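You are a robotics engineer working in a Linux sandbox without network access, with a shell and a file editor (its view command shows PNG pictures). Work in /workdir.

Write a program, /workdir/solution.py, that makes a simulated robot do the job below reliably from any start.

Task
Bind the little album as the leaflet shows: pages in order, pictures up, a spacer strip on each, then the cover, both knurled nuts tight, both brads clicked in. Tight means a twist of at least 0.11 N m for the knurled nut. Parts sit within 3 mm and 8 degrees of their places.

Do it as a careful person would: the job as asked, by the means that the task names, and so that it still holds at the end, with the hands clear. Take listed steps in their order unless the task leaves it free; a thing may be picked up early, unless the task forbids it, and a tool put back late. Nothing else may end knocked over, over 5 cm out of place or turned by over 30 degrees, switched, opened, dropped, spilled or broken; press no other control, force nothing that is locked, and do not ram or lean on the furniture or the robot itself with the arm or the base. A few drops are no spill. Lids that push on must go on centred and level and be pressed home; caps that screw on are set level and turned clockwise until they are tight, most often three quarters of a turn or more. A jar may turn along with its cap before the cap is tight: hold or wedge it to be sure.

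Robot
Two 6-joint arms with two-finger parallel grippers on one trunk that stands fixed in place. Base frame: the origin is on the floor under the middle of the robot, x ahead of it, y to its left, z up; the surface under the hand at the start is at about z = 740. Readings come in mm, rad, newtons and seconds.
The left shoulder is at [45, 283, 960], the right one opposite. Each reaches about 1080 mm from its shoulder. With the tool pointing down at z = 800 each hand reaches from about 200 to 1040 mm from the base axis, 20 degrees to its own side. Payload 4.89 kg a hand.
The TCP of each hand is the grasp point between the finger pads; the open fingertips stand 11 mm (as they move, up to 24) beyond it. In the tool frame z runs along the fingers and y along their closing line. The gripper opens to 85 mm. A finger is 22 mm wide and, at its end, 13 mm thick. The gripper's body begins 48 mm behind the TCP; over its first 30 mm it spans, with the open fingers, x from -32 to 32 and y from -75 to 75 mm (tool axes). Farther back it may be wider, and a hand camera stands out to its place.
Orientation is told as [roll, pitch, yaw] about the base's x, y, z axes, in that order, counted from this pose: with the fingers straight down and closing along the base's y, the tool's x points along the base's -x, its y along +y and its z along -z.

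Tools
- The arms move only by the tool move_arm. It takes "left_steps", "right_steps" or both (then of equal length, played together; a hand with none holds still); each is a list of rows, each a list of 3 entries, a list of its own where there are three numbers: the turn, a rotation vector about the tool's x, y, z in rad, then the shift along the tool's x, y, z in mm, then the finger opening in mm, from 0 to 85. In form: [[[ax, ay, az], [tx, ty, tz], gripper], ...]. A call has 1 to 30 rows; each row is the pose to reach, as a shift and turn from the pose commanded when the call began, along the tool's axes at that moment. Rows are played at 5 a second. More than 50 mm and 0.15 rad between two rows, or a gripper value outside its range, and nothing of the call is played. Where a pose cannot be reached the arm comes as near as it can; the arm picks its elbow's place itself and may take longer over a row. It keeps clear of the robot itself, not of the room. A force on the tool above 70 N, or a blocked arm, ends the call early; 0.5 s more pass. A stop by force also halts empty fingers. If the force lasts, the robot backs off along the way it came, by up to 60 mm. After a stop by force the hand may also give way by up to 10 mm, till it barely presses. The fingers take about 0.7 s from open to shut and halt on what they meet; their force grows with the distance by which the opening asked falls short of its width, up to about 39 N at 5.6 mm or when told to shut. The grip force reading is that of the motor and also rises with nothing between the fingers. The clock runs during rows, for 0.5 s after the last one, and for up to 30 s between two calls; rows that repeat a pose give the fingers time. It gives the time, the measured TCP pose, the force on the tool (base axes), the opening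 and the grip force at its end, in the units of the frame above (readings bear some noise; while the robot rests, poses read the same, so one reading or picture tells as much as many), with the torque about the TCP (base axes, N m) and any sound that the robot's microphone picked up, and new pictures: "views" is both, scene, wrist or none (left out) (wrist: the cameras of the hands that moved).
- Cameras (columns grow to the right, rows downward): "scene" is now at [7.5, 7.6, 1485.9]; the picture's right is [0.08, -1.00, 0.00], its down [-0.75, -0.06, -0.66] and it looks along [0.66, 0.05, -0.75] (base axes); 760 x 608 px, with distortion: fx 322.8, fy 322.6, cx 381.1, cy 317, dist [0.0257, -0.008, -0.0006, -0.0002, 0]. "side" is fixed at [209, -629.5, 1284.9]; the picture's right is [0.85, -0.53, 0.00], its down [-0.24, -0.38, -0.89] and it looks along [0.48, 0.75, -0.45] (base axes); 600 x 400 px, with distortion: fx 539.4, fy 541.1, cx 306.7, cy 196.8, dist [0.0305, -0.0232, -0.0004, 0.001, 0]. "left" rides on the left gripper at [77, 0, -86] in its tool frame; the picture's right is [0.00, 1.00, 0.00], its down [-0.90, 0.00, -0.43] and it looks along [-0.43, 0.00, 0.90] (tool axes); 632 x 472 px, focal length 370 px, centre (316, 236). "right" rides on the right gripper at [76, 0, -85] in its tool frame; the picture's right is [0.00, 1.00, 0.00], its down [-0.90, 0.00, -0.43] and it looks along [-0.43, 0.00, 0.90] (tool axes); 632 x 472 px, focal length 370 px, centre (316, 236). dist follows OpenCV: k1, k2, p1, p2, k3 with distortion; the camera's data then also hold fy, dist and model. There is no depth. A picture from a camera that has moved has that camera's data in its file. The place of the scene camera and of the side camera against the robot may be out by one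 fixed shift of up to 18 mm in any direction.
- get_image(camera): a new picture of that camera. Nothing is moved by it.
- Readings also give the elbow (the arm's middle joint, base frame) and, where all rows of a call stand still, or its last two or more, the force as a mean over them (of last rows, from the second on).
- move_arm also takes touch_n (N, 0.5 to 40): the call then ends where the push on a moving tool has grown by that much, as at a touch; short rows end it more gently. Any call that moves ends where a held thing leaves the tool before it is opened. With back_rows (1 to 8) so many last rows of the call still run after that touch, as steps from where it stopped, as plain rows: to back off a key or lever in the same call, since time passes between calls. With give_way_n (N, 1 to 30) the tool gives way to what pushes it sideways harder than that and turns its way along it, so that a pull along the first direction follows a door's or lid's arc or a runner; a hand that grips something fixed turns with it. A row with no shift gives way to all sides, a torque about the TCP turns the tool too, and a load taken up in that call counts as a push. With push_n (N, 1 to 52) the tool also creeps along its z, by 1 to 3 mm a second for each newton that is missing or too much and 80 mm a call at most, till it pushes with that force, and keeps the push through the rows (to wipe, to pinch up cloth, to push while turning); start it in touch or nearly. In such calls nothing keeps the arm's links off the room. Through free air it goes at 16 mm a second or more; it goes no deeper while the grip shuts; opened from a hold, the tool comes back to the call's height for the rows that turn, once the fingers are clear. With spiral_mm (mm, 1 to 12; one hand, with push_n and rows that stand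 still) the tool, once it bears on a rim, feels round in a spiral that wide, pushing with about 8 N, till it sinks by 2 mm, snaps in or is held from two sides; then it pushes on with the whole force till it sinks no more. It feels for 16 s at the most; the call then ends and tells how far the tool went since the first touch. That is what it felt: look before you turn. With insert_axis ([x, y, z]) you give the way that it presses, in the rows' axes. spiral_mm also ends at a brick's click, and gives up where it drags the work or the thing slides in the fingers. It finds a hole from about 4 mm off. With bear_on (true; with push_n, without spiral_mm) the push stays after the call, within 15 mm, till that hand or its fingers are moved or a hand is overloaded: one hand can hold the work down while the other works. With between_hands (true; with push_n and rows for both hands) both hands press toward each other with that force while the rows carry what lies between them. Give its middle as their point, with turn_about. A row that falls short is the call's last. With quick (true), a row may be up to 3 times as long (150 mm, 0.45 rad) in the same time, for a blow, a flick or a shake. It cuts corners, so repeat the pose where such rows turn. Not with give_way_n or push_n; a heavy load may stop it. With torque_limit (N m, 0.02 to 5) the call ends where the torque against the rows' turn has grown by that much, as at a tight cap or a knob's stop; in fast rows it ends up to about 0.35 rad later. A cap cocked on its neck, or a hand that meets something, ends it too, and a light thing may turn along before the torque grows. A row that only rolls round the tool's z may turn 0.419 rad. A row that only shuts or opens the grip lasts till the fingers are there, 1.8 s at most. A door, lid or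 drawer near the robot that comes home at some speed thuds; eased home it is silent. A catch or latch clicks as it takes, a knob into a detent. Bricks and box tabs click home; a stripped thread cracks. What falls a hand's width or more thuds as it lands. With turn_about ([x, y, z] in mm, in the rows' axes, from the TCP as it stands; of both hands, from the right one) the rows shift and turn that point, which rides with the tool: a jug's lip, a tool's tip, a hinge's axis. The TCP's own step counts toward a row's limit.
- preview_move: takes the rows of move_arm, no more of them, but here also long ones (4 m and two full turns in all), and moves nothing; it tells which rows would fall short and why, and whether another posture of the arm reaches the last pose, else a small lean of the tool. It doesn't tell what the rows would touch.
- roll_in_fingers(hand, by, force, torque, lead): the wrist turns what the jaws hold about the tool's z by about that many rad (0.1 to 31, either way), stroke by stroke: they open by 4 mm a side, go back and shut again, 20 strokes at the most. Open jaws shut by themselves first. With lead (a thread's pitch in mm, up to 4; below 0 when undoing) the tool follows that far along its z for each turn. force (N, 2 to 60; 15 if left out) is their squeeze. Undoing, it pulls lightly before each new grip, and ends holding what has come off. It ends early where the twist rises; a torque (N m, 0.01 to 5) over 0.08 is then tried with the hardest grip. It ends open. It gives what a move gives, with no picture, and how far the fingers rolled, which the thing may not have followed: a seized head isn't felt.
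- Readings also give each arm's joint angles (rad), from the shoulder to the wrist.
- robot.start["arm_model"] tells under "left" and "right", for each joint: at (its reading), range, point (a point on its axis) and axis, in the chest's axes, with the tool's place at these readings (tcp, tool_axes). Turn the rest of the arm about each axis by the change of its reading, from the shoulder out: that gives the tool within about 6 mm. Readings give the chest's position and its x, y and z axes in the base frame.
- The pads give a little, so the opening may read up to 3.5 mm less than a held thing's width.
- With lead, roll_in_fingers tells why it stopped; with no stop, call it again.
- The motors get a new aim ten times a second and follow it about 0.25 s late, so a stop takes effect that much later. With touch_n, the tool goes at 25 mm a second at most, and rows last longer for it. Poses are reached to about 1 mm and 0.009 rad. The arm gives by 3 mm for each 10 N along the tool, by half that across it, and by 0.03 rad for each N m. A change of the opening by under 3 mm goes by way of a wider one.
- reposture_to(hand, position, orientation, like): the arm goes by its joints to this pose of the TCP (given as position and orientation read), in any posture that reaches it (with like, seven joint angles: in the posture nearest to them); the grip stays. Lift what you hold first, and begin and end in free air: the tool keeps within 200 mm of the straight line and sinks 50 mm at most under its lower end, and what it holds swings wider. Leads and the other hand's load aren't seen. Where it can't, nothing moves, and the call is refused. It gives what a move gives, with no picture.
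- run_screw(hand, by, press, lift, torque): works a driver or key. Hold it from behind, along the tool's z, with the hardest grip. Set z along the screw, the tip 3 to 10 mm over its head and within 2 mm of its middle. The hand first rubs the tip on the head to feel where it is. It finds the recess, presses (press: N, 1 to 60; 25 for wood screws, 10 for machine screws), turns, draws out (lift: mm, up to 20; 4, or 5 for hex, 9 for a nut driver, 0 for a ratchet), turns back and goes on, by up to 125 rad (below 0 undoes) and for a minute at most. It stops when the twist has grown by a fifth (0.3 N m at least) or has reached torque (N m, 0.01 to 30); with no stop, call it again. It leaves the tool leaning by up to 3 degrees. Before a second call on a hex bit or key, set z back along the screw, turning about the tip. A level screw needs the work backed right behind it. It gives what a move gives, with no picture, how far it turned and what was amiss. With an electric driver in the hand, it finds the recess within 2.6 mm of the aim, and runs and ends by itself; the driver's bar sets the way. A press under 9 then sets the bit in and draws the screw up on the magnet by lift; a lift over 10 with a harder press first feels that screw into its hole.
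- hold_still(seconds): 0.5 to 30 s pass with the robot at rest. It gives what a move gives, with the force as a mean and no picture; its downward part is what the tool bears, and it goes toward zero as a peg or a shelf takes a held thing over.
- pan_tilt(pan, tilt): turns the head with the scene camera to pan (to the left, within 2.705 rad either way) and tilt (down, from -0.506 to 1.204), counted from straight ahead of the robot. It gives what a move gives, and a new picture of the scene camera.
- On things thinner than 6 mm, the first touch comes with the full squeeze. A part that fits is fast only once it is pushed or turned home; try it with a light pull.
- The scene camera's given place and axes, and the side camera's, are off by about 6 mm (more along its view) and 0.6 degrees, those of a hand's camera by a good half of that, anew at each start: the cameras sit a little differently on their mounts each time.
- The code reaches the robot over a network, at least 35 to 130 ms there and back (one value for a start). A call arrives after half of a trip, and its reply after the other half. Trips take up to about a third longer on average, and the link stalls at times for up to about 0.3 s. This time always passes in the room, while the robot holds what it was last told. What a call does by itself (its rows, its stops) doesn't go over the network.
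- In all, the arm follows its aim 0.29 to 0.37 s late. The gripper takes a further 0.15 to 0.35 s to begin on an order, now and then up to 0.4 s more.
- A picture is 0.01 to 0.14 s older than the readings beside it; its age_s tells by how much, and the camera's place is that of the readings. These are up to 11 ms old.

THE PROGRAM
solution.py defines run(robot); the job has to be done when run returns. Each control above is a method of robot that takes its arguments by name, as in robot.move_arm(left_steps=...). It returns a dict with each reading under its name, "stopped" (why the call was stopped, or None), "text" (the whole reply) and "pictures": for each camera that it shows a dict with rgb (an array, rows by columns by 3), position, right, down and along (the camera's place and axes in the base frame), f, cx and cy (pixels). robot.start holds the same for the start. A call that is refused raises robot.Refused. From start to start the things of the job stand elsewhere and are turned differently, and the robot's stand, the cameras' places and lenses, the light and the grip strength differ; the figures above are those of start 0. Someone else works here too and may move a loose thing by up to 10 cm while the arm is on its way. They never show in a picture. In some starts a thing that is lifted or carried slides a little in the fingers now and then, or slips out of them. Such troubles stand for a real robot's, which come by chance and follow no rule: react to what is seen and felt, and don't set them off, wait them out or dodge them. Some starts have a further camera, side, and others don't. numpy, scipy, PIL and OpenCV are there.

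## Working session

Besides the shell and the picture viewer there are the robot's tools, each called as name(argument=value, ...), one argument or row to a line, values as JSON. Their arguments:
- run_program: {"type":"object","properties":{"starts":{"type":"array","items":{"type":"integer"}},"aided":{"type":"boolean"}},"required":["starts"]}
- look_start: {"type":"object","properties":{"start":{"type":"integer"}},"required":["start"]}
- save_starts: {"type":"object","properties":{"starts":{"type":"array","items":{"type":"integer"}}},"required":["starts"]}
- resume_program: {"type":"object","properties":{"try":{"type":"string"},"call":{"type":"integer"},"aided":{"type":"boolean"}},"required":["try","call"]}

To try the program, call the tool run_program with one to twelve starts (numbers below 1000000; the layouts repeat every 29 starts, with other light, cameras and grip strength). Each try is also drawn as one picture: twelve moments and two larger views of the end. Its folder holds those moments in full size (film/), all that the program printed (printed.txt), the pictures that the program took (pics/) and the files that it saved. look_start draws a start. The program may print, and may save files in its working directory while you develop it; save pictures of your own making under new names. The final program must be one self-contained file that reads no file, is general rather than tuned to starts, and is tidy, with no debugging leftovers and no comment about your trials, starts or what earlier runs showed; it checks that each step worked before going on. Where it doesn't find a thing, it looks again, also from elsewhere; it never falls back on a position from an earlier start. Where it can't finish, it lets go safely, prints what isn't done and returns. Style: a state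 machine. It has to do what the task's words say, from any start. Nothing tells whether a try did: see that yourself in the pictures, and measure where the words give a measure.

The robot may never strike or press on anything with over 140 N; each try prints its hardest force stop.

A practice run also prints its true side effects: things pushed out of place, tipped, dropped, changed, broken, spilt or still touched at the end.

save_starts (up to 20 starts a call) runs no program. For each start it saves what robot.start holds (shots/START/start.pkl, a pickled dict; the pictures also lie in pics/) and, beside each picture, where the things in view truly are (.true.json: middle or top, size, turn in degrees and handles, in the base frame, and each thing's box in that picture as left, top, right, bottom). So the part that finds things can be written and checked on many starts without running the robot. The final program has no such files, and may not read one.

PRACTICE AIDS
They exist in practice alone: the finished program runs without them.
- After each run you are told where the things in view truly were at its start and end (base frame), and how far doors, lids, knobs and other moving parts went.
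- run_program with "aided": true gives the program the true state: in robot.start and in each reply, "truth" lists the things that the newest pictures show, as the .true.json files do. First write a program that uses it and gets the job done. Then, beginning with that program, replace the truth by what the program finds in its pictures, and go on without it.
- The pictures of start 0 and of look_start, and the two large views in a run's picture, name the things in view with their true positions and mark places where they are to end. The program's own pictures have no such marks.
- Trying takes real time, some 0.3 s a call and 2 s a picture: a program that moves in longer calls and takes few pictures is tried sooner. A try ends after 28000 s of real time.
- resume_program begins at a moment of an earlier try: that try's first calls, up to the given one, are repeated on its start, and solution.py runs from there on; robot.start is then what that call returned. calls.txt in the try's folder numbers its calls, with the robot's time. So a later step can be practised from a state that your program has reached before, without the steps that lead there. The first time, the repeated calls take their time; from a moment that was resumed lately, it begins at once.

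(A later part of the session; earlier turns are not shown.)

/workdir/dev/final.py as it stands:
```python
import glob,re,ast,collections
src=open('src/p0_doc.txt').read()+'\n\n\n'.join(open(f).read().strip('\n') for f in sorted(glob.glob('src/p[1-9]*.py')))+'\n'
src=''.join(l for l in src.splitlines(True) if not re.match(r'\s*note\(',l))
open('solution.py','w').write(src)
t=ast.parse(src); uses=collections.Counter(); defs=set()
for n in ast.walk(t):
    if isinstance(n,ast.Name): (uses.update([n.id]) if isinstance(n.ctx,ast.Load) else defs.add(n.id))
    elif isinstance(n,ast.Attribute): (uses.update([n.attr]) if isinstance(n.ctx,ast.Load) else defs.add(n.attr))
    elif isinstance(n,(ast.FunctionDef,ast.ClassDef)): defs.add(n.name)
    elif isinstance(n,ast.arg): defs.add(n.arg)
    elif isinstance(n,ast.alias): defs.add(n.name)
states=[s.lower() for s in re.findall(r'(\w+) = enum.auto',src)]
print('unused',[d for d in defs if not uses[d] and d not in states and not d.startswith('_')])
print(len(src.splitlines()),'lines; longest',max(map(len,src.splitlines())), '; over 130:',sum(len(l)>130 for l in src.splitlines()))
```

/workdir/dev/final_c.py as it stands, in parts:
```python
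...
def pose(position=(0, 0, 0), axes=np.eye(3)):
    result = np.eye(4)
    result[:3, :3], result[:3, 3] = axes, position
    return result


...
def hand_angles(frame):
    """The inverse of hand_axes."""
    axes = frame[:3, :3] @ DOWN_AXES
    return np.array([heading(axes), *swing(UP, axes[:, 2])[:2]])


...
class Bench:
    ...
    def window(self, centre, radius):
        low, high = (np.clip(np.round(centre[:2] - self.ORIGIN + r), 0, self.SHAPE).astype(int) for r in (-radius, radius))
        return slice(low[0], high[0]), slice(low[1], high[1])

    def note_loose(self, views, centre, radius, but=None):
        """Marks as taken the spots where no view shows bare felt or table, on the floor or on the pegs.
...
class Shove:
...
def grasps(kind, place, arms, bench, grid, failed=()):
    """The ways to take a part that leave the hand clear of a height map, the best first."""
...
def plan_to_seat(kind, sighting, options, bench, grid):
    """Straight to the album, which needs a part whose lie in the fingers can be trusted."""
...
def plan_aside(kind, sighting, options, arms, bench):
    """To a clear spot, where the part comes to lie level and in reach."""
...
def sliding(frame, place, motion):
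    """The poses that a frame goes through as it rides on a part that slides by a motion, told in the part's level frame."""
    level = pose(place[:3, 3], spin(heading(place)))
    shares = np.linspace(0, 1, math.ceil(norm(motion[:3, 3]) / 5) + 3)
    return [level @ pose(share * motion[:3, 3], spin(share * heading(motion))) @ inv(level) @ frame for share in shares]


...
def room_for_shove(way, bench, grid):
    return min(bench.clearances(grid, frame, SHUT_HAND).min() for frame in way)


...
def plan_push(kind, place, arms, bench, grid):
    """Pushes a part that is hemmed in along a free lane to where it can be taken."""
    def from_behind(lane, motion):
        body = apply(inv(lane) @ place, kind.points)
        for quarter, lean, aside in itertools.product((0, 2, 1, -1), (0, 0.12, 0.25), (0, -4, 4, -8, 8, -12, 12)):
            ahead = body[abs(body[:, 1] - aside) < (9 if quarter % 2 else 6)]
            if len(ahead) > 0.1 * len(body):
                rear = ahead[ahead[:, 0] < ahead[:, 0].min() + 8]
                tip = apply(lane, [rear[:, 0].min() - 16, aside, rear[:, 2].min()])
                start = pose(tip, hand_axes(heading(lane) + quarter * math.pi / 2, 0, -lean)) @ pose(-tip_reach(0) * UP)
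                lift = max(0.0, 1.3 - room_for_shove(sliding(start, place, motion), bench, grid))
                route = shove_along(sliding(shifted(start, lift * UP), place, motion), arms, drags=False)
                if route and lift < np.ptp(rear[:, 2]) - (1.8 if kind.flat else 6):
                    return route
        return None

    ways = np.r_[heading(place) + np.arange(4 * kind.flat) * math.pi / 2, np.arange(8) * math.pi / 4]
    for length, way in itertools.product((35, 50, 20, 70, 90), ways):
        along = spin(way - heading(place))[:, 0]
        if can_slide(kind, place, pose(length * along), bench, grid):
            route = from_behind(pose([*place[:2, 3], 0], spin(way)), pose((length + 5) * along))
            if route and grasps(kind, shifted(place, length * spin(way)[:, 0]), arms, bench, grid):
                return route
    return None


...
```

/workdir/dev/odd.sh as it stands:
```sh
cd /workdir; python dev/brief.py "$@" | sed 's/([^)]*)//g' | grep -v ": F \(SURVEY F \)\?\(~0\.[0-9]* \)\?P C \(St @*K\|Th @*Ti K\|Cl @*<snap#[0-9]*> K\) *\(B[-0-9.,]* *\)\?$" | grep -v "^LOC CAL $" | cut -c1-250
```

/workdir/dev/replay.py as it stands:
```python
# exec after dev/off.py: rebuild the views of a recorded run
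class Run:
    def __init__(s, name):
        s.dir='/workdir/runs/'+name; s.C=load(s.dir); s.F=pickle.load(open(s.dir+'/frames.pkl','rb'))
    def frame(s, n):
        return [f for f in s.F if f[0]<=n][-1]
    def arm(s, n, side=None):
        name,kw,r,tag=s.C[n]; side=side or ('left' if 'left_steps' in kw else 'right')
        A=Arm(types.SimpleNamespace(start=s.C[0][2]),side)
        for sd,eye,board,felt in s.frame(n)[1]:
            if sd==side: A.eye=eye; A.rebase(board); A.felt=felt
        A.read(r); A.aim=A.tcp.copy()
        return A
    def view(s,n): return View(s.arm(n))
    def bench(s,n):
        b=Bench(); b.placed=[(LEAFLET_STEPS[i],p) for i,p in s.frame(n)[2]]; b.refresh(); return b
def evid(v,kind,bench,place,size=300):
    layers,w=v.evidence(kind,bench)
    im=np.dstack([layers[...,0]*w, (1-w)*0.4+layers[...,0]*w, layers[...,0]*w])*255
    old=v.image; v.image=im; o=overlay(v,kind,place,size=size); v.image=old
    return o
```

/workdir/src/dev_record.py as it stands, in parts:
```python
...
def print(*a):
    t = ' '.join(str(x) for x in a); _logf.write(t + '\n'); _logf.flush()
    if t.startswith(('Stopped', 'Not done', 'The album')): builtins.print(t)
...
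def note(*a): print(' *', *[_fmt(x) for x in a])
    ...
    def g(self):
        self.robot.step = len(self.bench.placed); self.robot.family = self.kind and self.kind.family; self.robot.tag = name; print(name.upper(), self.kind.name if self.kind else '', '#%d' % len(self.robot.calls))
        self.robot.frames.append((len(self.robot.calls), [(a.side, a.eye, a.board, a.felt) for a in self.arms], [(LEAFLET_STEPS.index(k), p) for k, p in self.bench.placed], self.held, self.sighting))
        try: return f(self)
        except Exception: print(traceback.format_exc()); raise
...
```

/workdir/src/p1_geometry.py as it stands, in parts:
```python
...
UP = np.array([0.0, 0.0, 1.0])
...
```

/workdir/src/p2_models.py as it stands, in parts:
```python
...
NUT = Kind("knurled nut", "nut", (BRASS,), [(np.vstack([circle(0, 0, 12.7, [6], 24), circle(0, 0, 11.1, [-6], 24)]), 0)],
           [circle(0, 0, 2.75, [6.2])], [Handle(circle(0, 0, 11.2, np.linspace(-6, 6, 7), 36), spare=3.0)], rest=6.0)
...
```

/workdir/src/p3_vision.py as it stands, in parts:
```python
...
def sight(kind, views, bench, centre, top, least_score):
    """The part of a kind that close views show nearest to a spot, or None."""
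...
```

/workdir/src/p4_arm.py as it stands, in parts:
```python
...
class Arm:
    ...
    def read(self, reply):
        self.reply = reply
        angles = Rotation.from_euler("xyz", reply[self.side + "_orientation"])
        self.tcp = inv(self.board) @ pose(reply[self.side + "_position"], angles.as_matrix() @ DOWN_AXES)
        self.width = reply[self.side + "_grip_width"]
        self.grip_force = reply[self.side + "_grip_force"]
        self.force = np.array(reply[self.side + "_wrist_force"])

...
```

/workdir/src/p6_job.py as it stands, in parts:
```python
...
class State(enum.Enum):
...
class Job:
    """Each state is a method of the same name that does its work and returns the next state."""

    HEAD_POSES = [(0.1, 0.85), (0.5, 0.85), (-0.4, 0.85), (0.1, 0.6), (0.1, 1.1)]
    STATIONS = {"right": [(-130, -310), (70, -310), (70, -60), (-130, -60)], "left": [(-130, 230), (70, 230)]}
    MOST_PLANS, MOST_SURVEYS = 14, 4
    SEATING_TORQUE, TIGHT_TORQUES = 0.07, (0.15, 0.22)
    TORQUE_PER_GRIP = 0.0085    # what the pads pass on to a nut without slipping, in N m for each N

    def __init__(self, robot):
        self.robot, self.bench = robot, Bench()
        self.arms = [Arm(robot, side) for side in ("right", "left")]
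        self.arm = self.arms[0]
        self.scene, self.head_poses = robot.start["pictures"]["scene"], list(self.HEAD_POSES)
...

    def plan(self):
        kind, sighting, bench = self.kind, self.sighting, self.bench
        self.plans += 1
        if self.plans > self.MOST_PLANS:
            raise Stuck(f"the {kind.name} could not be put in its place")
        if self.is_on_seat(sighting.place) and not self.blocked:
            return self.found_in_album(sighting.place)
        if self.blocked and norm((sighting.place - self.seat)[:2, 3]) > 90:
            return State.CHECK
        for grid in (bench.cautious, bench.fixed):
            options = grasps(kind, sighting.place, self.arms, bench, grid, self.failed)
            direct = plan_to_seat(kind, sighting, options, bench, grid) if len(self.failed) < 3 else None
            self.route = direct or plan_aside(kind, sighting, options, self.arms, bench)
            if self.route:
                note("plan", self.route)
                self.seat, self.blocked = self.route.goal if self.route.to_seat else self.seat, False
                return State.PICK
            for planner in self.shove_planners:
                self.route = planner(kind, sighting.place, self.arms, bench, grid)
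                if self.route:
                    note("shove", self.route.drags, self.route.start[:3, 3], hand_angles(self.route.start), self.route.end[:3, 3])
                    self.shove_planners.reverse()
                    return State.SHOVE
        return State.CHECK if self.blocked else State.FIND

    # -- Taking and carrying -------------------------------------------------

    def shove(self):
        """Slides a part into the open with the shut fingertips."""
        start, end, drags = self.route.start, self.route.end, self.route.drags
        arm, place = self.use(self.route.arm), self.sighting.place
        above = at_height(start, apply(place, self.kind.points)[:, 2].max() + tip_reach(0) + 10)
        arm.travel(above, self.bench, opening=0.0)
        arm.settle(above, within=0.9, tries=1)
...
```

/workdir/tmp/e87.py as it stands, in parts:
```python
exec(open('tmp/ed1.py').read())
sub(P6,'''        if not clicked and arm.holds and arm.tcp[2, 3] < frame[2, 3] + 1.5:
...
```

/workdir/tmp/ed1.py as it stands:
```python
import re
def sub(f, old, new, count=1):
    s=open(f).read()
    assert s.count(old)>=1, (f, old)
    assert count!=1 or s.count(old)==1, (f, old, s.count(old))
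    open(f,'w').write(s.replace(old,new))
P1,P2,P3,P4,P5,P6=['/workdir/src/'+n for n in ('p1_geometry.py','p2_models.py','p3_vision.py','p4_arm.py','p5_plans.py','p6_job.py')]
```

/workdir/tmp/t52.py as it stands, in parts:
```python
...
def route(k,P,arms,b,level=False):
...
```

```bash
cd /workdir && cat > tmp/t55.py <<'EOF'
exec(open('dev/off.py').read()); exec(open('dev/replay.py').read())
R=Run('040_start27'); ims=[]
for n in (702,708):
    b=R.bench(n); b.note_loose([R.view(k) for k in range(685,693) if R.C[k][2]['pictures']],np.zeros(3),700)
    views=[R.view(n),R.view(n+1)]; S=sight(NUT,views,b,np.array([-50,-16,6.]),UP,0.55); P=S.place
    b.note_loose(views,P[:3,3],110,but=(NUT,P)); arms=[R.arm(n+1,'right'),R.arm(n+1,'left')]
    w=b.window(P[:3,3],70); ims.append(cv2.resize(np.dstack([np.clip(b.fixed[w]*12,0,255),b.loose[w]*255,b.loose[w]*0]).astype(np.uint8)[::-1,::-1],None,fx=3,fy=3,interpolation=cv2.INTER_NEAREST))
    for name in ('cautious','fixed'):
        grid=getattr(b,name); o=grasps(NUT,P,arms,b,grid); r=plan_aside(NUT,S,o,arms,b)
        print(n,name,len(o),r and (r.grasp.frame[:3,3],hand_angles(r.grasp.frame),r.grasp.opening),[ (hand_angles(g.frame),g.opening,round(g.cost,1)) for g in o[:3]])
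        r=plan_push(NUT,P,arms,b,grid); print('   push',r and (r.start[:3,3],r.end[:3,3],hand_angles(r.start)))
cv2.imwrite('tmp/m.png',np.hstack(ims))
EOF
python tmp/t55.py 2>&1 | cut -c1-330
```

```text
702 cautious 0 None []
   push None
702 fixed 44 (array([-67.24, -11.36,  25.21]), array([-0.26, -0.19, -0.72]), np.float64(34.3147612372551)) [(array([-0.26, -0.1 , -0.39]), np.float64(34.3147612372551), np.float64(3.7)), (array([-0. , -0. , -0.4]), np.float64(34.4), np.float64(3.7)), (array([ 0.26,  0.1 , -0.39]), np.float64(34.3147612372551), np.float64(3.8))]
   push (array([-57.96, -44.26,  25.5 ]), array([-57.96,  -4.26,  25.5 ]), array([1.57, 0.  , 0.  ]))
708 cautious 0 None []
   push None
708 fixed 44 (array([-67.36, -21.38,  25.21]), array([ 0.27,  0.2 , -0.72]), np.float64(34.3147612372551)) [(array([ 0. ,  0. , -0.4]), np.float64(34.4), np.float64(3.5)), (array([ 0.27,  0.11, -0.39]), np.float64(34.3147612372551), np.float64(3.6)), (array([-0.26, -0.1 , -0.39]), np.float64(34.3147612372551), np.float64(3.6))]
   push (array([-58.09, -44.95,  25.5 ]), array([-58.09,  -4.95,  25.5 ]), array([1.57, 0.  , 0.  ]))
```

View /workdir/tmp/m.png

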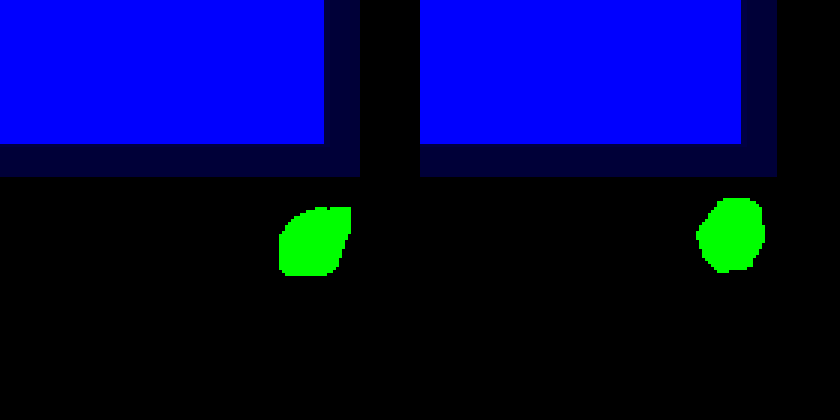

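```bash
cd /workdir && python - <<'EOF'
exec(open('tmp/ed1.py').read())
s=open(P6).read()
i=s.index('        for grid in (bench.cautious, bench.fixed):'); j=s.index('    # -- Taking and carrying')
s=s[:i]+'''        for grid, patience in ((bench.cautious, 4), (bench.fixed, 1)):
            if len(self.failed) >= patience and self.choose_shove(grid):
                return State.SHOVE
            if self.choose_grasp(grid):
                return State.PICK
            if len(self.failed) < patience and self.choose_shove(grid):
                return State.SHOVE
        return State.CHECK if self.blocked else State.FIND

    def choose_grasp(self, grid):
        kind, sighting, bench = self.kind, self.sighting, self.bench
        options = grasps(kind, sighting.place, self.arms, bench, grid, self.failed)
        direct = plan_to_seat(kind, sighting, options, bench, grid) if len(self.failed) < 3 else None
        self.route = direct or plan_aside(kind, sighting, options, self.arms, bench)
        if self.route:
            note("plan", self.route)
            self.seat, self.blocked = self.route.goal if self.route.to_seat else self.seat, False
        return self.route

    def choose_shove(self, grid):
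        """Dragging and pushing take turns in being preferred."""
        for planner in self.shove_planners:
            self.route = planner(self.kind, self.sighting.place, self.arms, self.bench, grid)
            if self.route:
                note("shove", self.route.drags, self.route.start[:3, 3], hand_angles(self.route.start), self.route.end[:3, 3])
                self.failed, self.shove_planners = [], self.shove_planners[::-1]
                break
        return self.route

'''+s[j:]
open(P6,'w').write(s)
sub(P6,'''    def plan(self):
        kind, sighting''','''    def plan(self):
        """Keeps clear of loose things if that can be done. Where grasps keep failing, the part is slid elsewhere."""
        kind, sighting''')
sub(P6,'MOST_PLANS, MOST_SURVEYS = 14, 4','MOST_PLANS, MOST_SURVEYS = 22, 4')
sub(P5,'''    def from_behind(lane, motion):''','''    def from_behind(lane, motion, landing):''')
sub(P5,'''                lift = max(0.0, 1.3 - room_for_shove(sliding(start, place, motion), bench, grid))
''','''                room = min(room_for_shove([start], bench, landing), room_for_shove(sliding(start, place, motion), bench, grid))
                lift = max(0.0, 1.3 - room)
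''')
sub(P5,'''    for length, way in itertools.product((35, 50, 20, 70, 90), ways):''','''    for landing, length, way in itertools.product((bench.cautious, grid), (35, 50, 20, 70, 90), ways):''')
sub(P5,'pose((length + 5) * along))','pose((length + 5) * along), landing)')
EOF
python tmp/t55.py 2>&1 | grep push | cut -c1-200; for r in 22 24 26 28 25; do sh dev/odd.sh 040_start$r | cut -c1-200 | awk 'length>75' ; done
```

```text
   push None
   push (array([-57.96,  12.28,  25.5 ]), array([-57.96, -27.72,  25.5 ]), array([-1.57,  0.  ,  0.  ]))
   push None
   push (array([-58.09,  11.58,  25.5 ]), array([-58.09, -28.42,  25.5 ]), array([-1.57,  0.  ,  0.  ]))
#283 knurle: F SURVEY F P ASIDE F P C LOST#312 F ~1.49 ~1.57 P ASIDE F P C Th Ti K  
#46 spacer: F P ASIDE F P C LOST#69 K  F ~0.63 ~0.59 DRAG F PUSH F P ASIDE F P C St @K  
#153 spacer: F ~0.09 P ASIDE F P C LOST#174 K  F ~0.34 DRAG F ~0.00 P F ~0.38 K  
#354 spacer: F ~0.21 P ASIDE F P C LOST#376 K  F ~0.31 ~0.41 P ASIDE F P C St @K B1.2,-1.4  
#616 daisy: F ~0.57 P C LOST#625 F P ASIDE F ~1.51 P ASIDE F P C Cl <snap#668> K  
#313 spacer: F ~0.27 P ASIDE F P C LOST#332 K  F F ~0.91 F SURVEY F ~1.54 P ASIDE F P C St @K  
#447 daisy: F P C LOST#455 F ~1.59 P ASIDE LOST#465 F ~0.80 ~0.63 P F P ASIDE F ~1.50 P ASIDE F ~0.55 P C Cl @<snap#502> K  
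```

```bash
cd /workdir && python dev/final.py && cp solution.py dev/final_d.py && python -c "import solution" && python tmp/t9.py 4 26 2>&1 | cut -c1-250
```

```text
unused ['numpy']
1892 lines; longest 130 ; over 130: 0
4 [633. -95.] r:L s:~R>80,-50>R y:L s:drag[   0. -330.]>Ro30>-150,-270>R b:L s:R g:L s:~R>-140,-280>R p:L s:~R>50,-310>R f:L n:R n:R r:R r:R 32s
26 [833. 105.] r:L s:L y:L s:Rl0.4>-90,-20>L b:L s:L g:L s:L p:L s:R>-10,-150>L f:L n:!Rl0.4>-10,-150>L n:R>-120,-150>L r:Rl0.4>-10,-150>R r:R>-10,-150>L 77s
```

run_program(
  starts=[140,141,142,143,144,145,146,147],
)

```text
start 140: the program ran to its end; ended at 1068 s after 469 calls; force stops 0; side effects: none; picture: runs/041_start140/film.png
truly, at the start (base frame, mm): red page middle [801.0, 200.0, 761.0], turned -90.0 degrees; spacer strip middle [807.0, -470.0, 749.0], turned -65.0 degrees; yellow page middle [698.0, 57.0, 761.0], turned -90.0 degrees; spacer strip middle [917.0, -92.0, 751.0], turned -65.0 degrees; blue page middle [904.0, 57.0, 761.0], turned -90.0 degrees; spacer strip middle [704.0, -241.0, 756.0], turned -112.0 degrees; green page middle [698.0, 200.0, 761.0], turned -90.0 degrees; spacer strip middle [895.0, -293.0, 757.0], turned 143.0 degrees; purple page middle [801.0, 57.0, 761.0], turned -90.0 degrees; spacer strip middle [932.0, -392.0, 751.0], turned -169.0 degrees; front cover middle [904.0, 200.0, 761.0], turned -90.0 degrees; knurled nut middle [701.0, -446.0, 755.0], turned -174.0 degrees; knurled nut middle [941.0, -271.0, 755.0], turned 77.0 degrees; daisy brad middle [680.0, -149.0, 757.0], turned -132.0 degrees; daisy brad middle [904.0, -473.0, 748.0], turned -130.0 degrees; album project board middle [793.0, -95.0, 750.0], turned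 -90.0 degrees
truly, at the end (base frame, mm): red page middle [832.0, -95.0, 758.0], turned -91.0 degrees; spacer strip middle [853.0, -95.0, 788.0], turned -91.0 degrees; yellow page middle [834.0, -94.0, 765.0], turned -91.0 degrees; spacer strip middle [853.0, -94.0, 760.0], turned 89.0 degrees; blue page middle [834.0, -96.0, 772.0], turned -90.0 degrees; spacer strip middle [853.0, -96.0, 767.0], turned -91.0 degrees; green page middle [833.0, -95.0, 779.0], turned -91.0 degrees; spacer strip middle [853.0, -95.0, 774.0], turned -91.0 degrees; purple page middle [833.0, -95.0, 786.0], turned -91.0 degrees; spacer strip middle [854.0, -95.0, 781.0], turned -91.0 degrees; front cover middle [834.0, -95.0, 793.0], turned -91.0 degrees; knurled nut middle [853.0, -59.0, 801.0], turned 100.0 degrees; knurled nut middle [853.0, -131.0, 801.0], turned -5.0 degrees; daisy brad middle [820.0, -54.0, 798.0], turned -150.0 degrees; daisy brad middle [819.0, -136.0, 798.0], turned -150.0 degrees; folded teal baby t-shirt middle [807.0, -756.0, 770.0], turned -89.0 degrees
The yellow page has shifted in the fingers.
The knurled nut is tight: it resists 0.22 N m.
The knurled nut is tight: it resists 0.22 N m.
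The daisy brad has clicked in.
The daisy brad has clicked in.
The album is bound.

start 141: the program ran to its end; ended at 1073 s after 474 calls; force stops 0; side effects: none; picture: runs/041_start141/film.png
truly, at the start (base frame, mm): red page middle [701.0, 400.0, 761.0], turned -90.0 degrees; spacer strip middle [557.0, 135.0, 751.0], turned -117.0 degrees; yellow page middle [598.0, 257.0, 761.0], turned -90.0 degrees; spacer strip middle [576.0, -79.0, 758.0], turned 139.0 degrees; blue page middle [804.0, 257.0, 761.0], turned -90.0 degrees; spacer strip middle [647.0, 63.0, 751.0], turned -102.0 degrees; green page middle [598.0, 400.0, 761.0], turned -90.0 degrees; spacer strip middle [855.0, -200.0, 751.0], turned -59.0 degrees; purple page middle [701.0, 257.0, 761.0], turned -90.0 degrees; spacer strip middle [770.0, -309.0, 742.0], turned 29.0 degrees; front cover middle [804.0, 400.0, 761.0], turned -90.0 degrees; knurled nut middle [709.0, -161.0, 755.0], turned 29.0 degrees; knurled nut middle [597.0, -187.0, 755.0], turned 159.0 degrees; daisy brad middle [548.0, 21.0, 757.0], turned -26.0 degrees; daisy brad middle [831.0, 44.0, 757.0], turned 43.0 degrees; album project board middle [693.0, 105.0, 750.0], turned -90.0 degrees
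truly, at the end (base frame, mm): red page middle [731.0, 104.0, 758.0], turned -90.0 degrees; spacer strip middle [750.0, 104.0, 767.0], turned -91.0 degrees; yellow page middle [731.0, 103.0, 765.0], turned -90.0 degrees; spacer strip middle [751.0, 104.0, 774.0], turned 89.0 degrees; blue page middle [731.0, 104.0, 772.0], turned -91.0 degrees; spacer strip middle [750.0, 103.0, 760.0], turned -91.0 degrees; green page middle [730.0, 104.0, 779.0], turned -90.0 degrees; spacer strip middle [751.0, 104.0, 781.0], turned -90.0 degrees; purple page middle [730.0, 103.0, 786.0], turned -90.0 degrees; spacer strip middle [751.0, 104.0, 788.0], turned 89.0 degrees; front cover middle [730.0, 104.0, 793.0], turned -90.0 degrees; knurled nut middle [750.0, 67.0, 802.0], turned -25.0 degrees; knurled nut middle [751.0, 139.0, 801.0], turned 100.0 degrees; daisy brad middle [716.0, 63.0, 798.0], turned -90.0 degrees; daisy brad middle [717.0, 145.0, 798.0], turned -31.0 degrees; folded teal baby t-shirt middle [707.0, -556.0, 770.0], turned -89.0 degrees
The spacer strip is not seen where it was.
The front cover has shifted in the fingers.
The knurled nut is tight: it resists 0.19 N m.
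The knurled nut is tight: it resists 0.19 N m.
The daisy brad has clicked in.
The daisy brad has clicked in.
The album is bound.

start 142: the program ran to its end; ended at 1238 s after 519 calls; force stops 0; side effects: none; picture: runs/041_start142/film.png
truly, at the start (base frame, mm): red page middle [801.0, 400.0, 761.0], turned -90.0 degrees; spacer strip middle [820.0, -247.0, 751.0], turned 129.0 degrees; yellow page middle [698.0, 257.0, 761.0], turned -90.0 degrees; spacer strip middle [681.0, 112.0, 751.0], turned 67.0 degrees; blue page middle [904.0, 257.0, 761.0], turned -90.0 degrees; spacer strip middle [734.0, 53.0, 751.0], turned -162.0 degrees; green page middle [698.0, 400.0, 761.0], turned -90.0 degrees; spacer strip middle [714.0, -67.0, 751.0], turned -99.0 degrees; purple page middle [801.0, 257.0, 761.0], turned -90.0 degrees; spacer strip middle [940.0, 57.0, 751.0], turned 63.0 degrees; front cover middle [904.0, 400.0, 761.0], turned -90.0 degrees; knurled nut middle [1013.0, -157.0, 746.0], turned -9.0 degrees; knurled nut middle [668.0, -179.0, 755.0], turned -107.0 degrees; daisy brad middle [949.0, -39.0, 757.0], turned -122.0 degrees; daisy brad middle [807.0, -145.0, 757.0], turned -99.0 degrees; album project board middle [793.0, 105.0, 750.0], turned -90.0 degrees
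truly, at the end (base frame, mm): red page middle [829.0, 107.0, 758.0], turned -89.0 degrees; spacer strip middle [850.0, 106.0, 788.0], turned 90.0 degrees; yellow page middle [830.0, 106.0, 765.0], turned -89.0 degrees; spacer strip middle [849.0, 106.0, 774.0], turned 90.0 degrees; blue page middle [831.0, 105.0, 772.0], turned -89.0 degrees; spacer strip middle [850.0, 106.0, 760.0], turned -89.0 degrees; green page middle [831.0, 107.0, 779.0], turned -90.0 degrees; spacer strip middle [850.0, 107.0, 781.0], turned -90.0 degrees; purple page middle [830.0, 105.0, 786.0], turned -90.0 degrees; spacer strip middle [850.0, 107.0, 767.0], turned 90.0 degrees; front cover middle [830.0, 105.0, 793.0], turned -90.0 degrees; knurled nut middle [850.0, 142.0, 801.0], turned -75.0 degrees; knurled nut middle [850.0, 70.0, 801.0], turned 134.0 degrees; daisy brad middle [816.0, 64.0, 798.0], turned -150.0 degrees; daisy brad middle [816.0, 146.0, 798.0], turned -90.0 degrees; folded teal baby t-shirt middle [807.0, -556.0, 770.0], turned -89.0 degrees
The blue page has shifted in the fingers.
The knurled nut is not seen where it was.
The knurled nut is tight: it resists 0.22 N m.
The knurled nut is tight: it resists 0.22 N m.
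The daisy brad has clicked in.
The daisy brad has clicked in.
The album is bound.

start 143: the program ran to its end; ended at 1137 s after 516 calls; force stops 0; side effects: none; picture: runs/041_start143/film.png
truly, at the start (base frame, mm): red page middle [801.0, 350.0, 761.0], turned -90.0 degrees; spacer strip middle [697.0, -62.0, 757.0], turned -83.0 degrees; yellow page middle [698.0, 207.0, 761.0], turned -90.0 degrees; spacer strip middle [652.0, 57.0, 751.0], turned -85.0 degrees; blue page middle [904.0, 207.0, 761.0], turned -90.0 degrees; spacer strip middle [904.0, -308.0, 750.0], turned 62.0 degrees; green page middle [698.0, 350.0, 761.0], turned -90.0 degrees; spacer strip middle [890.0, -69.0, 757.0], turned 146.0 degrees; purple page middle [801.0, 207.0, 761.0], turned -90.0 degrees; spacer strip middle [732.0, -345.0, 747.0], turned -54.0 degrees; front cover middle [904.0, 350.0, 761.0], turned -90.0 degrees; knurled nut middle [939.0, 24.0, 755.0], turned -122.0 degrees; knurled nut middle [830.0, -176.0, 755.0], turned 119.0 degrees; daisy brad middle [964.0, -226.0, 748.0], turned 55.0 degrees; daisy brad middle [770.0, 5.0, 757.0], turned -89.0 degrees; album project board middle [793.0, 55.0, 750.0], turned -90.0 degrees
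truly, at the end (base frame, mm): red page middle [834.0, 54.0, 758.0], turned -90.0 degrees; spacer strip middle [855.0, 55.0, 767.0], turned -90.0 degrees; yellow page middle [835.0, 55.0, 765.0], turned -90.0 degrees; spacer strip middle [855.0, 54.0, 774.0], turned -90.0 degrees; blue page middle [835.0, 54.0, 772.0], turned -90.0 degrees; spacer strip middle [854.0, 54.0, 781.0], turned 90.0 degrees; green page middle [835.0, 53.0, 779.0], turned -90.0 degrees; spacer strip middle [854.0, 55.0, 760.0], turned -90.0 degrees; purple page middle [834.0, 55.0, 786.0], turned -91.0 degrees; spacer strip middle [854.0, 55.0, 788.0], turned -90.0 degrees; front cover middle [835.0, 55.0, 793.0], turned -90.0 degrees; knurled nut middle [854.0, 90.0, 801.0], turned 153.0 degrees; knurled nut middle [854.0, 18.0, 801.0], turned 43.0 degrees; daisy brad middle [821.0, 96.0, 798.0], turned -31.0 degrees; daisy brad middle [821.0, 14.0, 798.0], turned -90.0 degrees; folded teal baby t-shirt middle [807.0, -606.0, 770.0], turned -89.0 degrees
The knurled nut is tight: it resists 0.22 N m.
The knurled nut is tight: it resists 0.22 N m.
The daisy brad has clicked in.
The daisy brad has clicked in.
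The album is bound.

start 144: the program ran to its end; ended at 1069 s after 474 calls; force stops 0; side effects: none; picture: runs/041_start144/film.png
truly, at the start (base frame, mm): red page middle [701.0, 350.0, 761.0], turned -90.0 degrees; spacer strip middle [726.0, -148.0, 751.0], turned 119.0 degrees; yellow page middle [598.0, 207.0, 761.0], turned -90.0 degrees; spacer strip middle [694.0, -347.0, 747.0], turned -118.0 degrees; blue page middle [804.0, 207.0, 761.0], turned -90.0 degrees; spacer strip middle [827.0, -257.0, 751.0], turned 84.0 degrees; green page middle [598.0, 350.0, 761.0], turned -90.0 degrees; spacer strip middle [560.0, -178.0, 751.0], turned -34.0 degrees; purple page middle [701.0, 207.0, 761.0], turned -90.0 degrees; spacer strip middle [585.0, 73.0, 751.0], turned 75.0 degrees; front cover middle [804.0, 350.0, 761.0], turned -90.0 degrees; knurled nut middle [739.0, -91.0, 755.0], turned 88.0 degrees; knurled nut middle [574.0, -212.0, 755.0], turned -47.0 degrees; daisy brad middle [662.0, 54.0, 757.0], turned -130.0 degrees; daisy brad middle [770.0, -33.0, 757.0], turned 112.0 degrees; back cover middle [733.0, 55.0, 778.0], turned -90.0 degrees
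truly, at the end (base frame, mm): red page middle [733.0, 55.0, 758.0], turned -89.0 degrees; spacer strip middle [752.0, 56.0, 767.0], turned 90.0 degrees; yellow page middle [732.0, 55.0, 765.0], turned -90.0 degrees; spacer strip middle [753.0, 55.0, 788.0], turned -89.0 degrees; blue page middle [732.0, 56.0, 772.0], turned -90.0 degrees; spacer strip middle [753.0, 55.0, 781.0], turned 90.0 degrees; green page middle [733.0, 55.0, 779.0], turned -89.0 degrees; spacer strip middle [753.0, 55.0, 774.0], turned -89.0 degrees; purple page middle [733.0, 55.0, 786.0], turned -90.0 degrees; spacer strip middle [752.0, 56.0, 760.0], turned 90.0 degrees; front cover middle [733.0, 55.0, 792.0], turned -90.0 degrees; knurled nut middle [753.0, 19.0, 801.0], turned 2.0 degrees; knurled nut middle [753.0, 91.0, 801.0], turned -132.0 degrees; daisy brad middle [719.0, 96.0, 798.0], turned -150.0 degrees; daisy brad middle [719.0, 14.0, 798.0], turned -150.0 degrees; folded teal baby t-shirt middle [707.0, -606.0, 770.0], turned -89.0 degrees
The front cover has shifted in the fingers.
The knurled nut is tight: it resists 0.19 N m.
The knurled nut is tight: it resists 0.18 N m.
The daisy brad has clicked in.
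The daisy brad has clicked in.
The album is bound.

start 145: the program ran to its end; ended at 1091 s after 460 calls; force stops 0; side effects: none; picture: runs/041_start145/film.png
truly, at the start (base frame, mm): red page middle [701.0, 400.0, 761.0], turned -90.0 degrees; spacer strip middle [790.0, 71.0, 751.0], turned -87.0 degrees; yellow page middle [598.0, 257.0, 761.0], turned -90.0 degrees; spacer strip middle [710.0, -102.0, 756.0], turned 180.0 degrees; blue page middle [804.0, 257.0, 761.0], turned -90.0 degrees; spacer strip middle [567.0, 53.0, 751.0], turned 1.0 degrees; green page middle [598.0, 400.0, 761.0], turned -90.0 degrees; spacer strip middle [625.0, 117.0, 751.0], turned 147.0 degrees; purple page middle [701.0, 257.0, 761.0], turned -90.0 degrees; spacer strip middle [794.0, -265.0, 748.0], turned 169.0 degrees; front cover middle [804.0, 400.0, 761.0], turned -90.0 degrees; knurled nut middle [782.0, -47.0, 755.0], turned -82.0 degrees; knurled nut middle [774.0, -143.0, 755.0], turned -40.0 degrees; daisy brad middle [826.0, -218.0, 757.0], turned -175.0 degrees; daisy brad middle [823.0, -144.0, 757.0], turned 31.0 degrees; back cover middle [733.0, 105.0, 778.0], turned -90.0 degrees
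truly, at the end (base frame, mm): red page middle [733.0, 106.0, 758.0], turned -90.0 degrees; spacer strip middle [752.0, 105.0, 760.0], turned -90.0 degrees; yellow page middle [733.0, 105.0, 765.0], turned -90.0 degrees; spacer strip middle [752.0, 105.0, 781.0], turned -90.0 degrees; blue page middle [733.0, 106.0, 772.0], turned -91.0 degrees; spacer strip middle [753.0, 105.0, 774.0], turned -91.0 degrees; green page middle [733.0, 105.0, 779.0], turned -90.0 degrees; spacer strip middle [752.0, 105.0, 767.0], turned 91.0 degrees; purple page middle [733.0, 105.0, 786.0], turned -90.0 degrees; spacer strip middle [752.0, 105.0, 788.0], turned -90.0 degrees; front cover middle [733.0, 105.0, 793.0], turned -90.0 degrees; knurled nut middle [752.0, 69.0, 801.0], turned -144.0 degrees; knurled nut middle [753.0, 141.0, 801.0], turned -111.0 degrees; daisy brad middle [719.0, 146.0, 798.0], turned -150.0 degrees; daisy brad middle [718.0, 64.0, 798.0], turned 30.0 degrees; folded teal baby t-shirt middle [707.0, -556.0, 770.0], turned -89.0 degrees
The blue page slipped out of the fingers.
The blue page is not yet in its place.
The knurled nut is tight: it resists 0.19 N m.
The knurled nut is tight: it resists 0.19 N m.
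The daisy brad has clicked in.
The daisy brad has clicked in.
The album is bound.

start 146: the program ran to its end; ended at 1285 s after 540 calls; force stops 0; side effects: none; picture: runs/041_start146/film.png
truly, at the start (base frame, mm): red page middle [801.0, 200.0, 761.0], turned -90.0 degrees; spacer strip middle [694.0, -96.0, 751.0], turned -32.0 degrees; yellow page middle [698.0, 57.0, 761.0], turned -90.0 degrees; spacer strip middle [654.0, -306.0, 751.0], turned 107.0 degrees; blue page middle [904.0, 57.0, 761.0], turned -90.0 degrees; spacer strip middle [699.0, -157.0, 751.0], turned 153.0 degrees; green page middle [698.0, 200.0, 761.0], turned -90.0 degrees; spacer strip middle [924.0, -90.0, 751.0], turned -76.0 degrees; purple page middle [801.0, 57.0, 761.0], turned -90.0 degrees; spacer strip middle [909.0, -300.0, 759.0], turned 31.0 degrees; front cover middle [904.0, 200.0, 761.0], turned -90.0 degrees; knurled nut middle [700.0, -412.0, 755.0], turned -145.0 degrees; knurled nut middle [913.0, -440.0, 755.0], turned -21.0 degrees; daisy brad middle [979.0, -226.0, 752.0], turned -87.0 degrees; daisy brad middle [645.0, -409.0, 757.0], turned -8.0 degrees; album project board middle [793.0, -95.0, 750.0], turned -90.0 degrees
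truly, at the end (base frame, mm): red page middle [833.0, -99.0, 758.0], turned -90.0 degrees; spacer strip middle [852.0, -99.0, 767.0], turned -90.0 degrees; yellow page middle [832.0, -100.0, 765.0], turned -90.0 degrees; spacer strip middle [853.0, -100.0, 788.0], turned 89.0 degrees; blue page middle [833.0, -99.0, 772.0], turned -90.0 degrees; spacer strip middle [852.0, -99.0, 774.0], turned 90.0 degrees; green page middle [833.0, -100.0, 779.0], turned -90.0 degrees; spacer strip middle [852.0, -99.0, 760.0], turned -90.0 degrees; purple page middle [833.0, -100.0, 786.0], turned -90.0 degrees; spacer strip middle [852.0, -100.0, 781.0], turned 90.0 degrees; front cover middle [833.0, -100.0, 793.0], turned -90.0 degrees; knurled nut middle [853.0, -63.0, 801.0], turned 180.0 degrees; knurled nut middle [852.0, -135.0, 801.0], turned -94.0 degrees; daisy brad middle [819.0, -59.0, 798.0], turned -29.0 degrees; daisy brad middle [819.0, -141.0, 798.0], turned 89.0 degrees; folded teal baby t-shirt middle [807.0, -756.0, 770.0], turned -89.0 degrees
The spacer strip was not gripped well.
The knurled nut is tight: it resists 0.22 N m.
The knurled nut is tight: it resists 0.22 N m.
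The daisy brad has clicked in.
The daisy brad would not go in.
The daisy brad has clicked in.
The album is bound.

start 147: the program ran to its end; ended at 1010 s after 461 calls; force stops 0; side effects: none; picture: runs/041_start147/film.png
truly, at the start (base frame, mm): red page middle [801.0, 300.0, 761.0], turned -90.0 degrees; spacer strip middle [679.0, -15.0, 751.0], turned 6.0 degrees; yellow page middle [698.0, 157.0, 761.0], turned -90.0 degrees; spacer strip middle [918.0, -373.0, 749.0], turned 125.0 degrees; blue page middle [904.0, 157.0, 761.0], turned -90.0 degrees; spacer strip middle [774.0, -204.0, 758.0], turned 14.0 degrees; green page middle [698.0, 300.0, 761.0], turned -90.0 degrees; spacer strip middle [791.0, -397.0, 742.0], turned 19.0 degrees; purple page middle [801.0, 157.0, 761.0], turned -90.0 degrees; spacer strip middle [632.0, -91.0, 751.0], turned 65.0 degrees; front cover middle [904.0, 300.0, 761.0], turned -90.0 degrees; knurled nut middle [629.0, -374.0, 746.0], turned -166.0 degrees; knurled nut middle [934.0, -130.0, 755.0], turned -50.0 degrees; daisy brad middle [923.0, -236.0, 757.0], turned -46.0 degrees; daisy brad middle [882.0, -224.0, 757.0], turned -35.0 degrees; album project board middle [793.0, 5.0, 750.0], turned -90.0 degrees
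truly, at the end (base frame, mm): red page middle [832.0, 4.0, 758.0], turned -90.0 degrees; spacer strip middle [852.0, 5.0, 760.0], turned 90.0 degrees; yellow page middle [833.0, 5.0, 765.0], turned -91.0 degrees; spacer strip middle [852.0, 5.0, 781.0], turned 90.0 degrees; blue page middle [833.0, 4.0, 772.0], turned -90.0 degrees; spacer strip middle [852.0, 4.0, 767.0], turned 91.0 degrees; green page middle [833.0, 4.0, 779.0], turned -90.0 degrees; spacer strip middle [852.0, 4.0, 788.0], turned 90.0 degrees; purple page middle [833.0, 5.0, 786.0], turned -90.0 degrees; spacer strip middle [852.0, 4.0, 774.0], turned 90.0 degrees; front cover middle [833.0, 4.0, 793.0], turned -90.0 degrees; knurled nut middle [853.0, 40.0, 801.0], turned 90.0 degrees; knurled nut middle [852.0, -32.0, 801.0], turned -93.0 degrees; daisy brad middle [818.0, -37.0, 798.0], turned -30.0 degrees; daisy brad middle [819.0, 45.0, 798.0], turned -30.0 degrees; folded teal baby t-shirt middle [807.0, -656.0, 770.0], turned -89.0 degrees
The spacer strip slipped out of the fingers on the posts.
The knurled nut is tight: it resists 0.18 N m.
The knurled nut is tight: it resists 0.18 N m.
The daisy brad has clicked in.
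The daisy brad has clicked in.
The album is bound.
```

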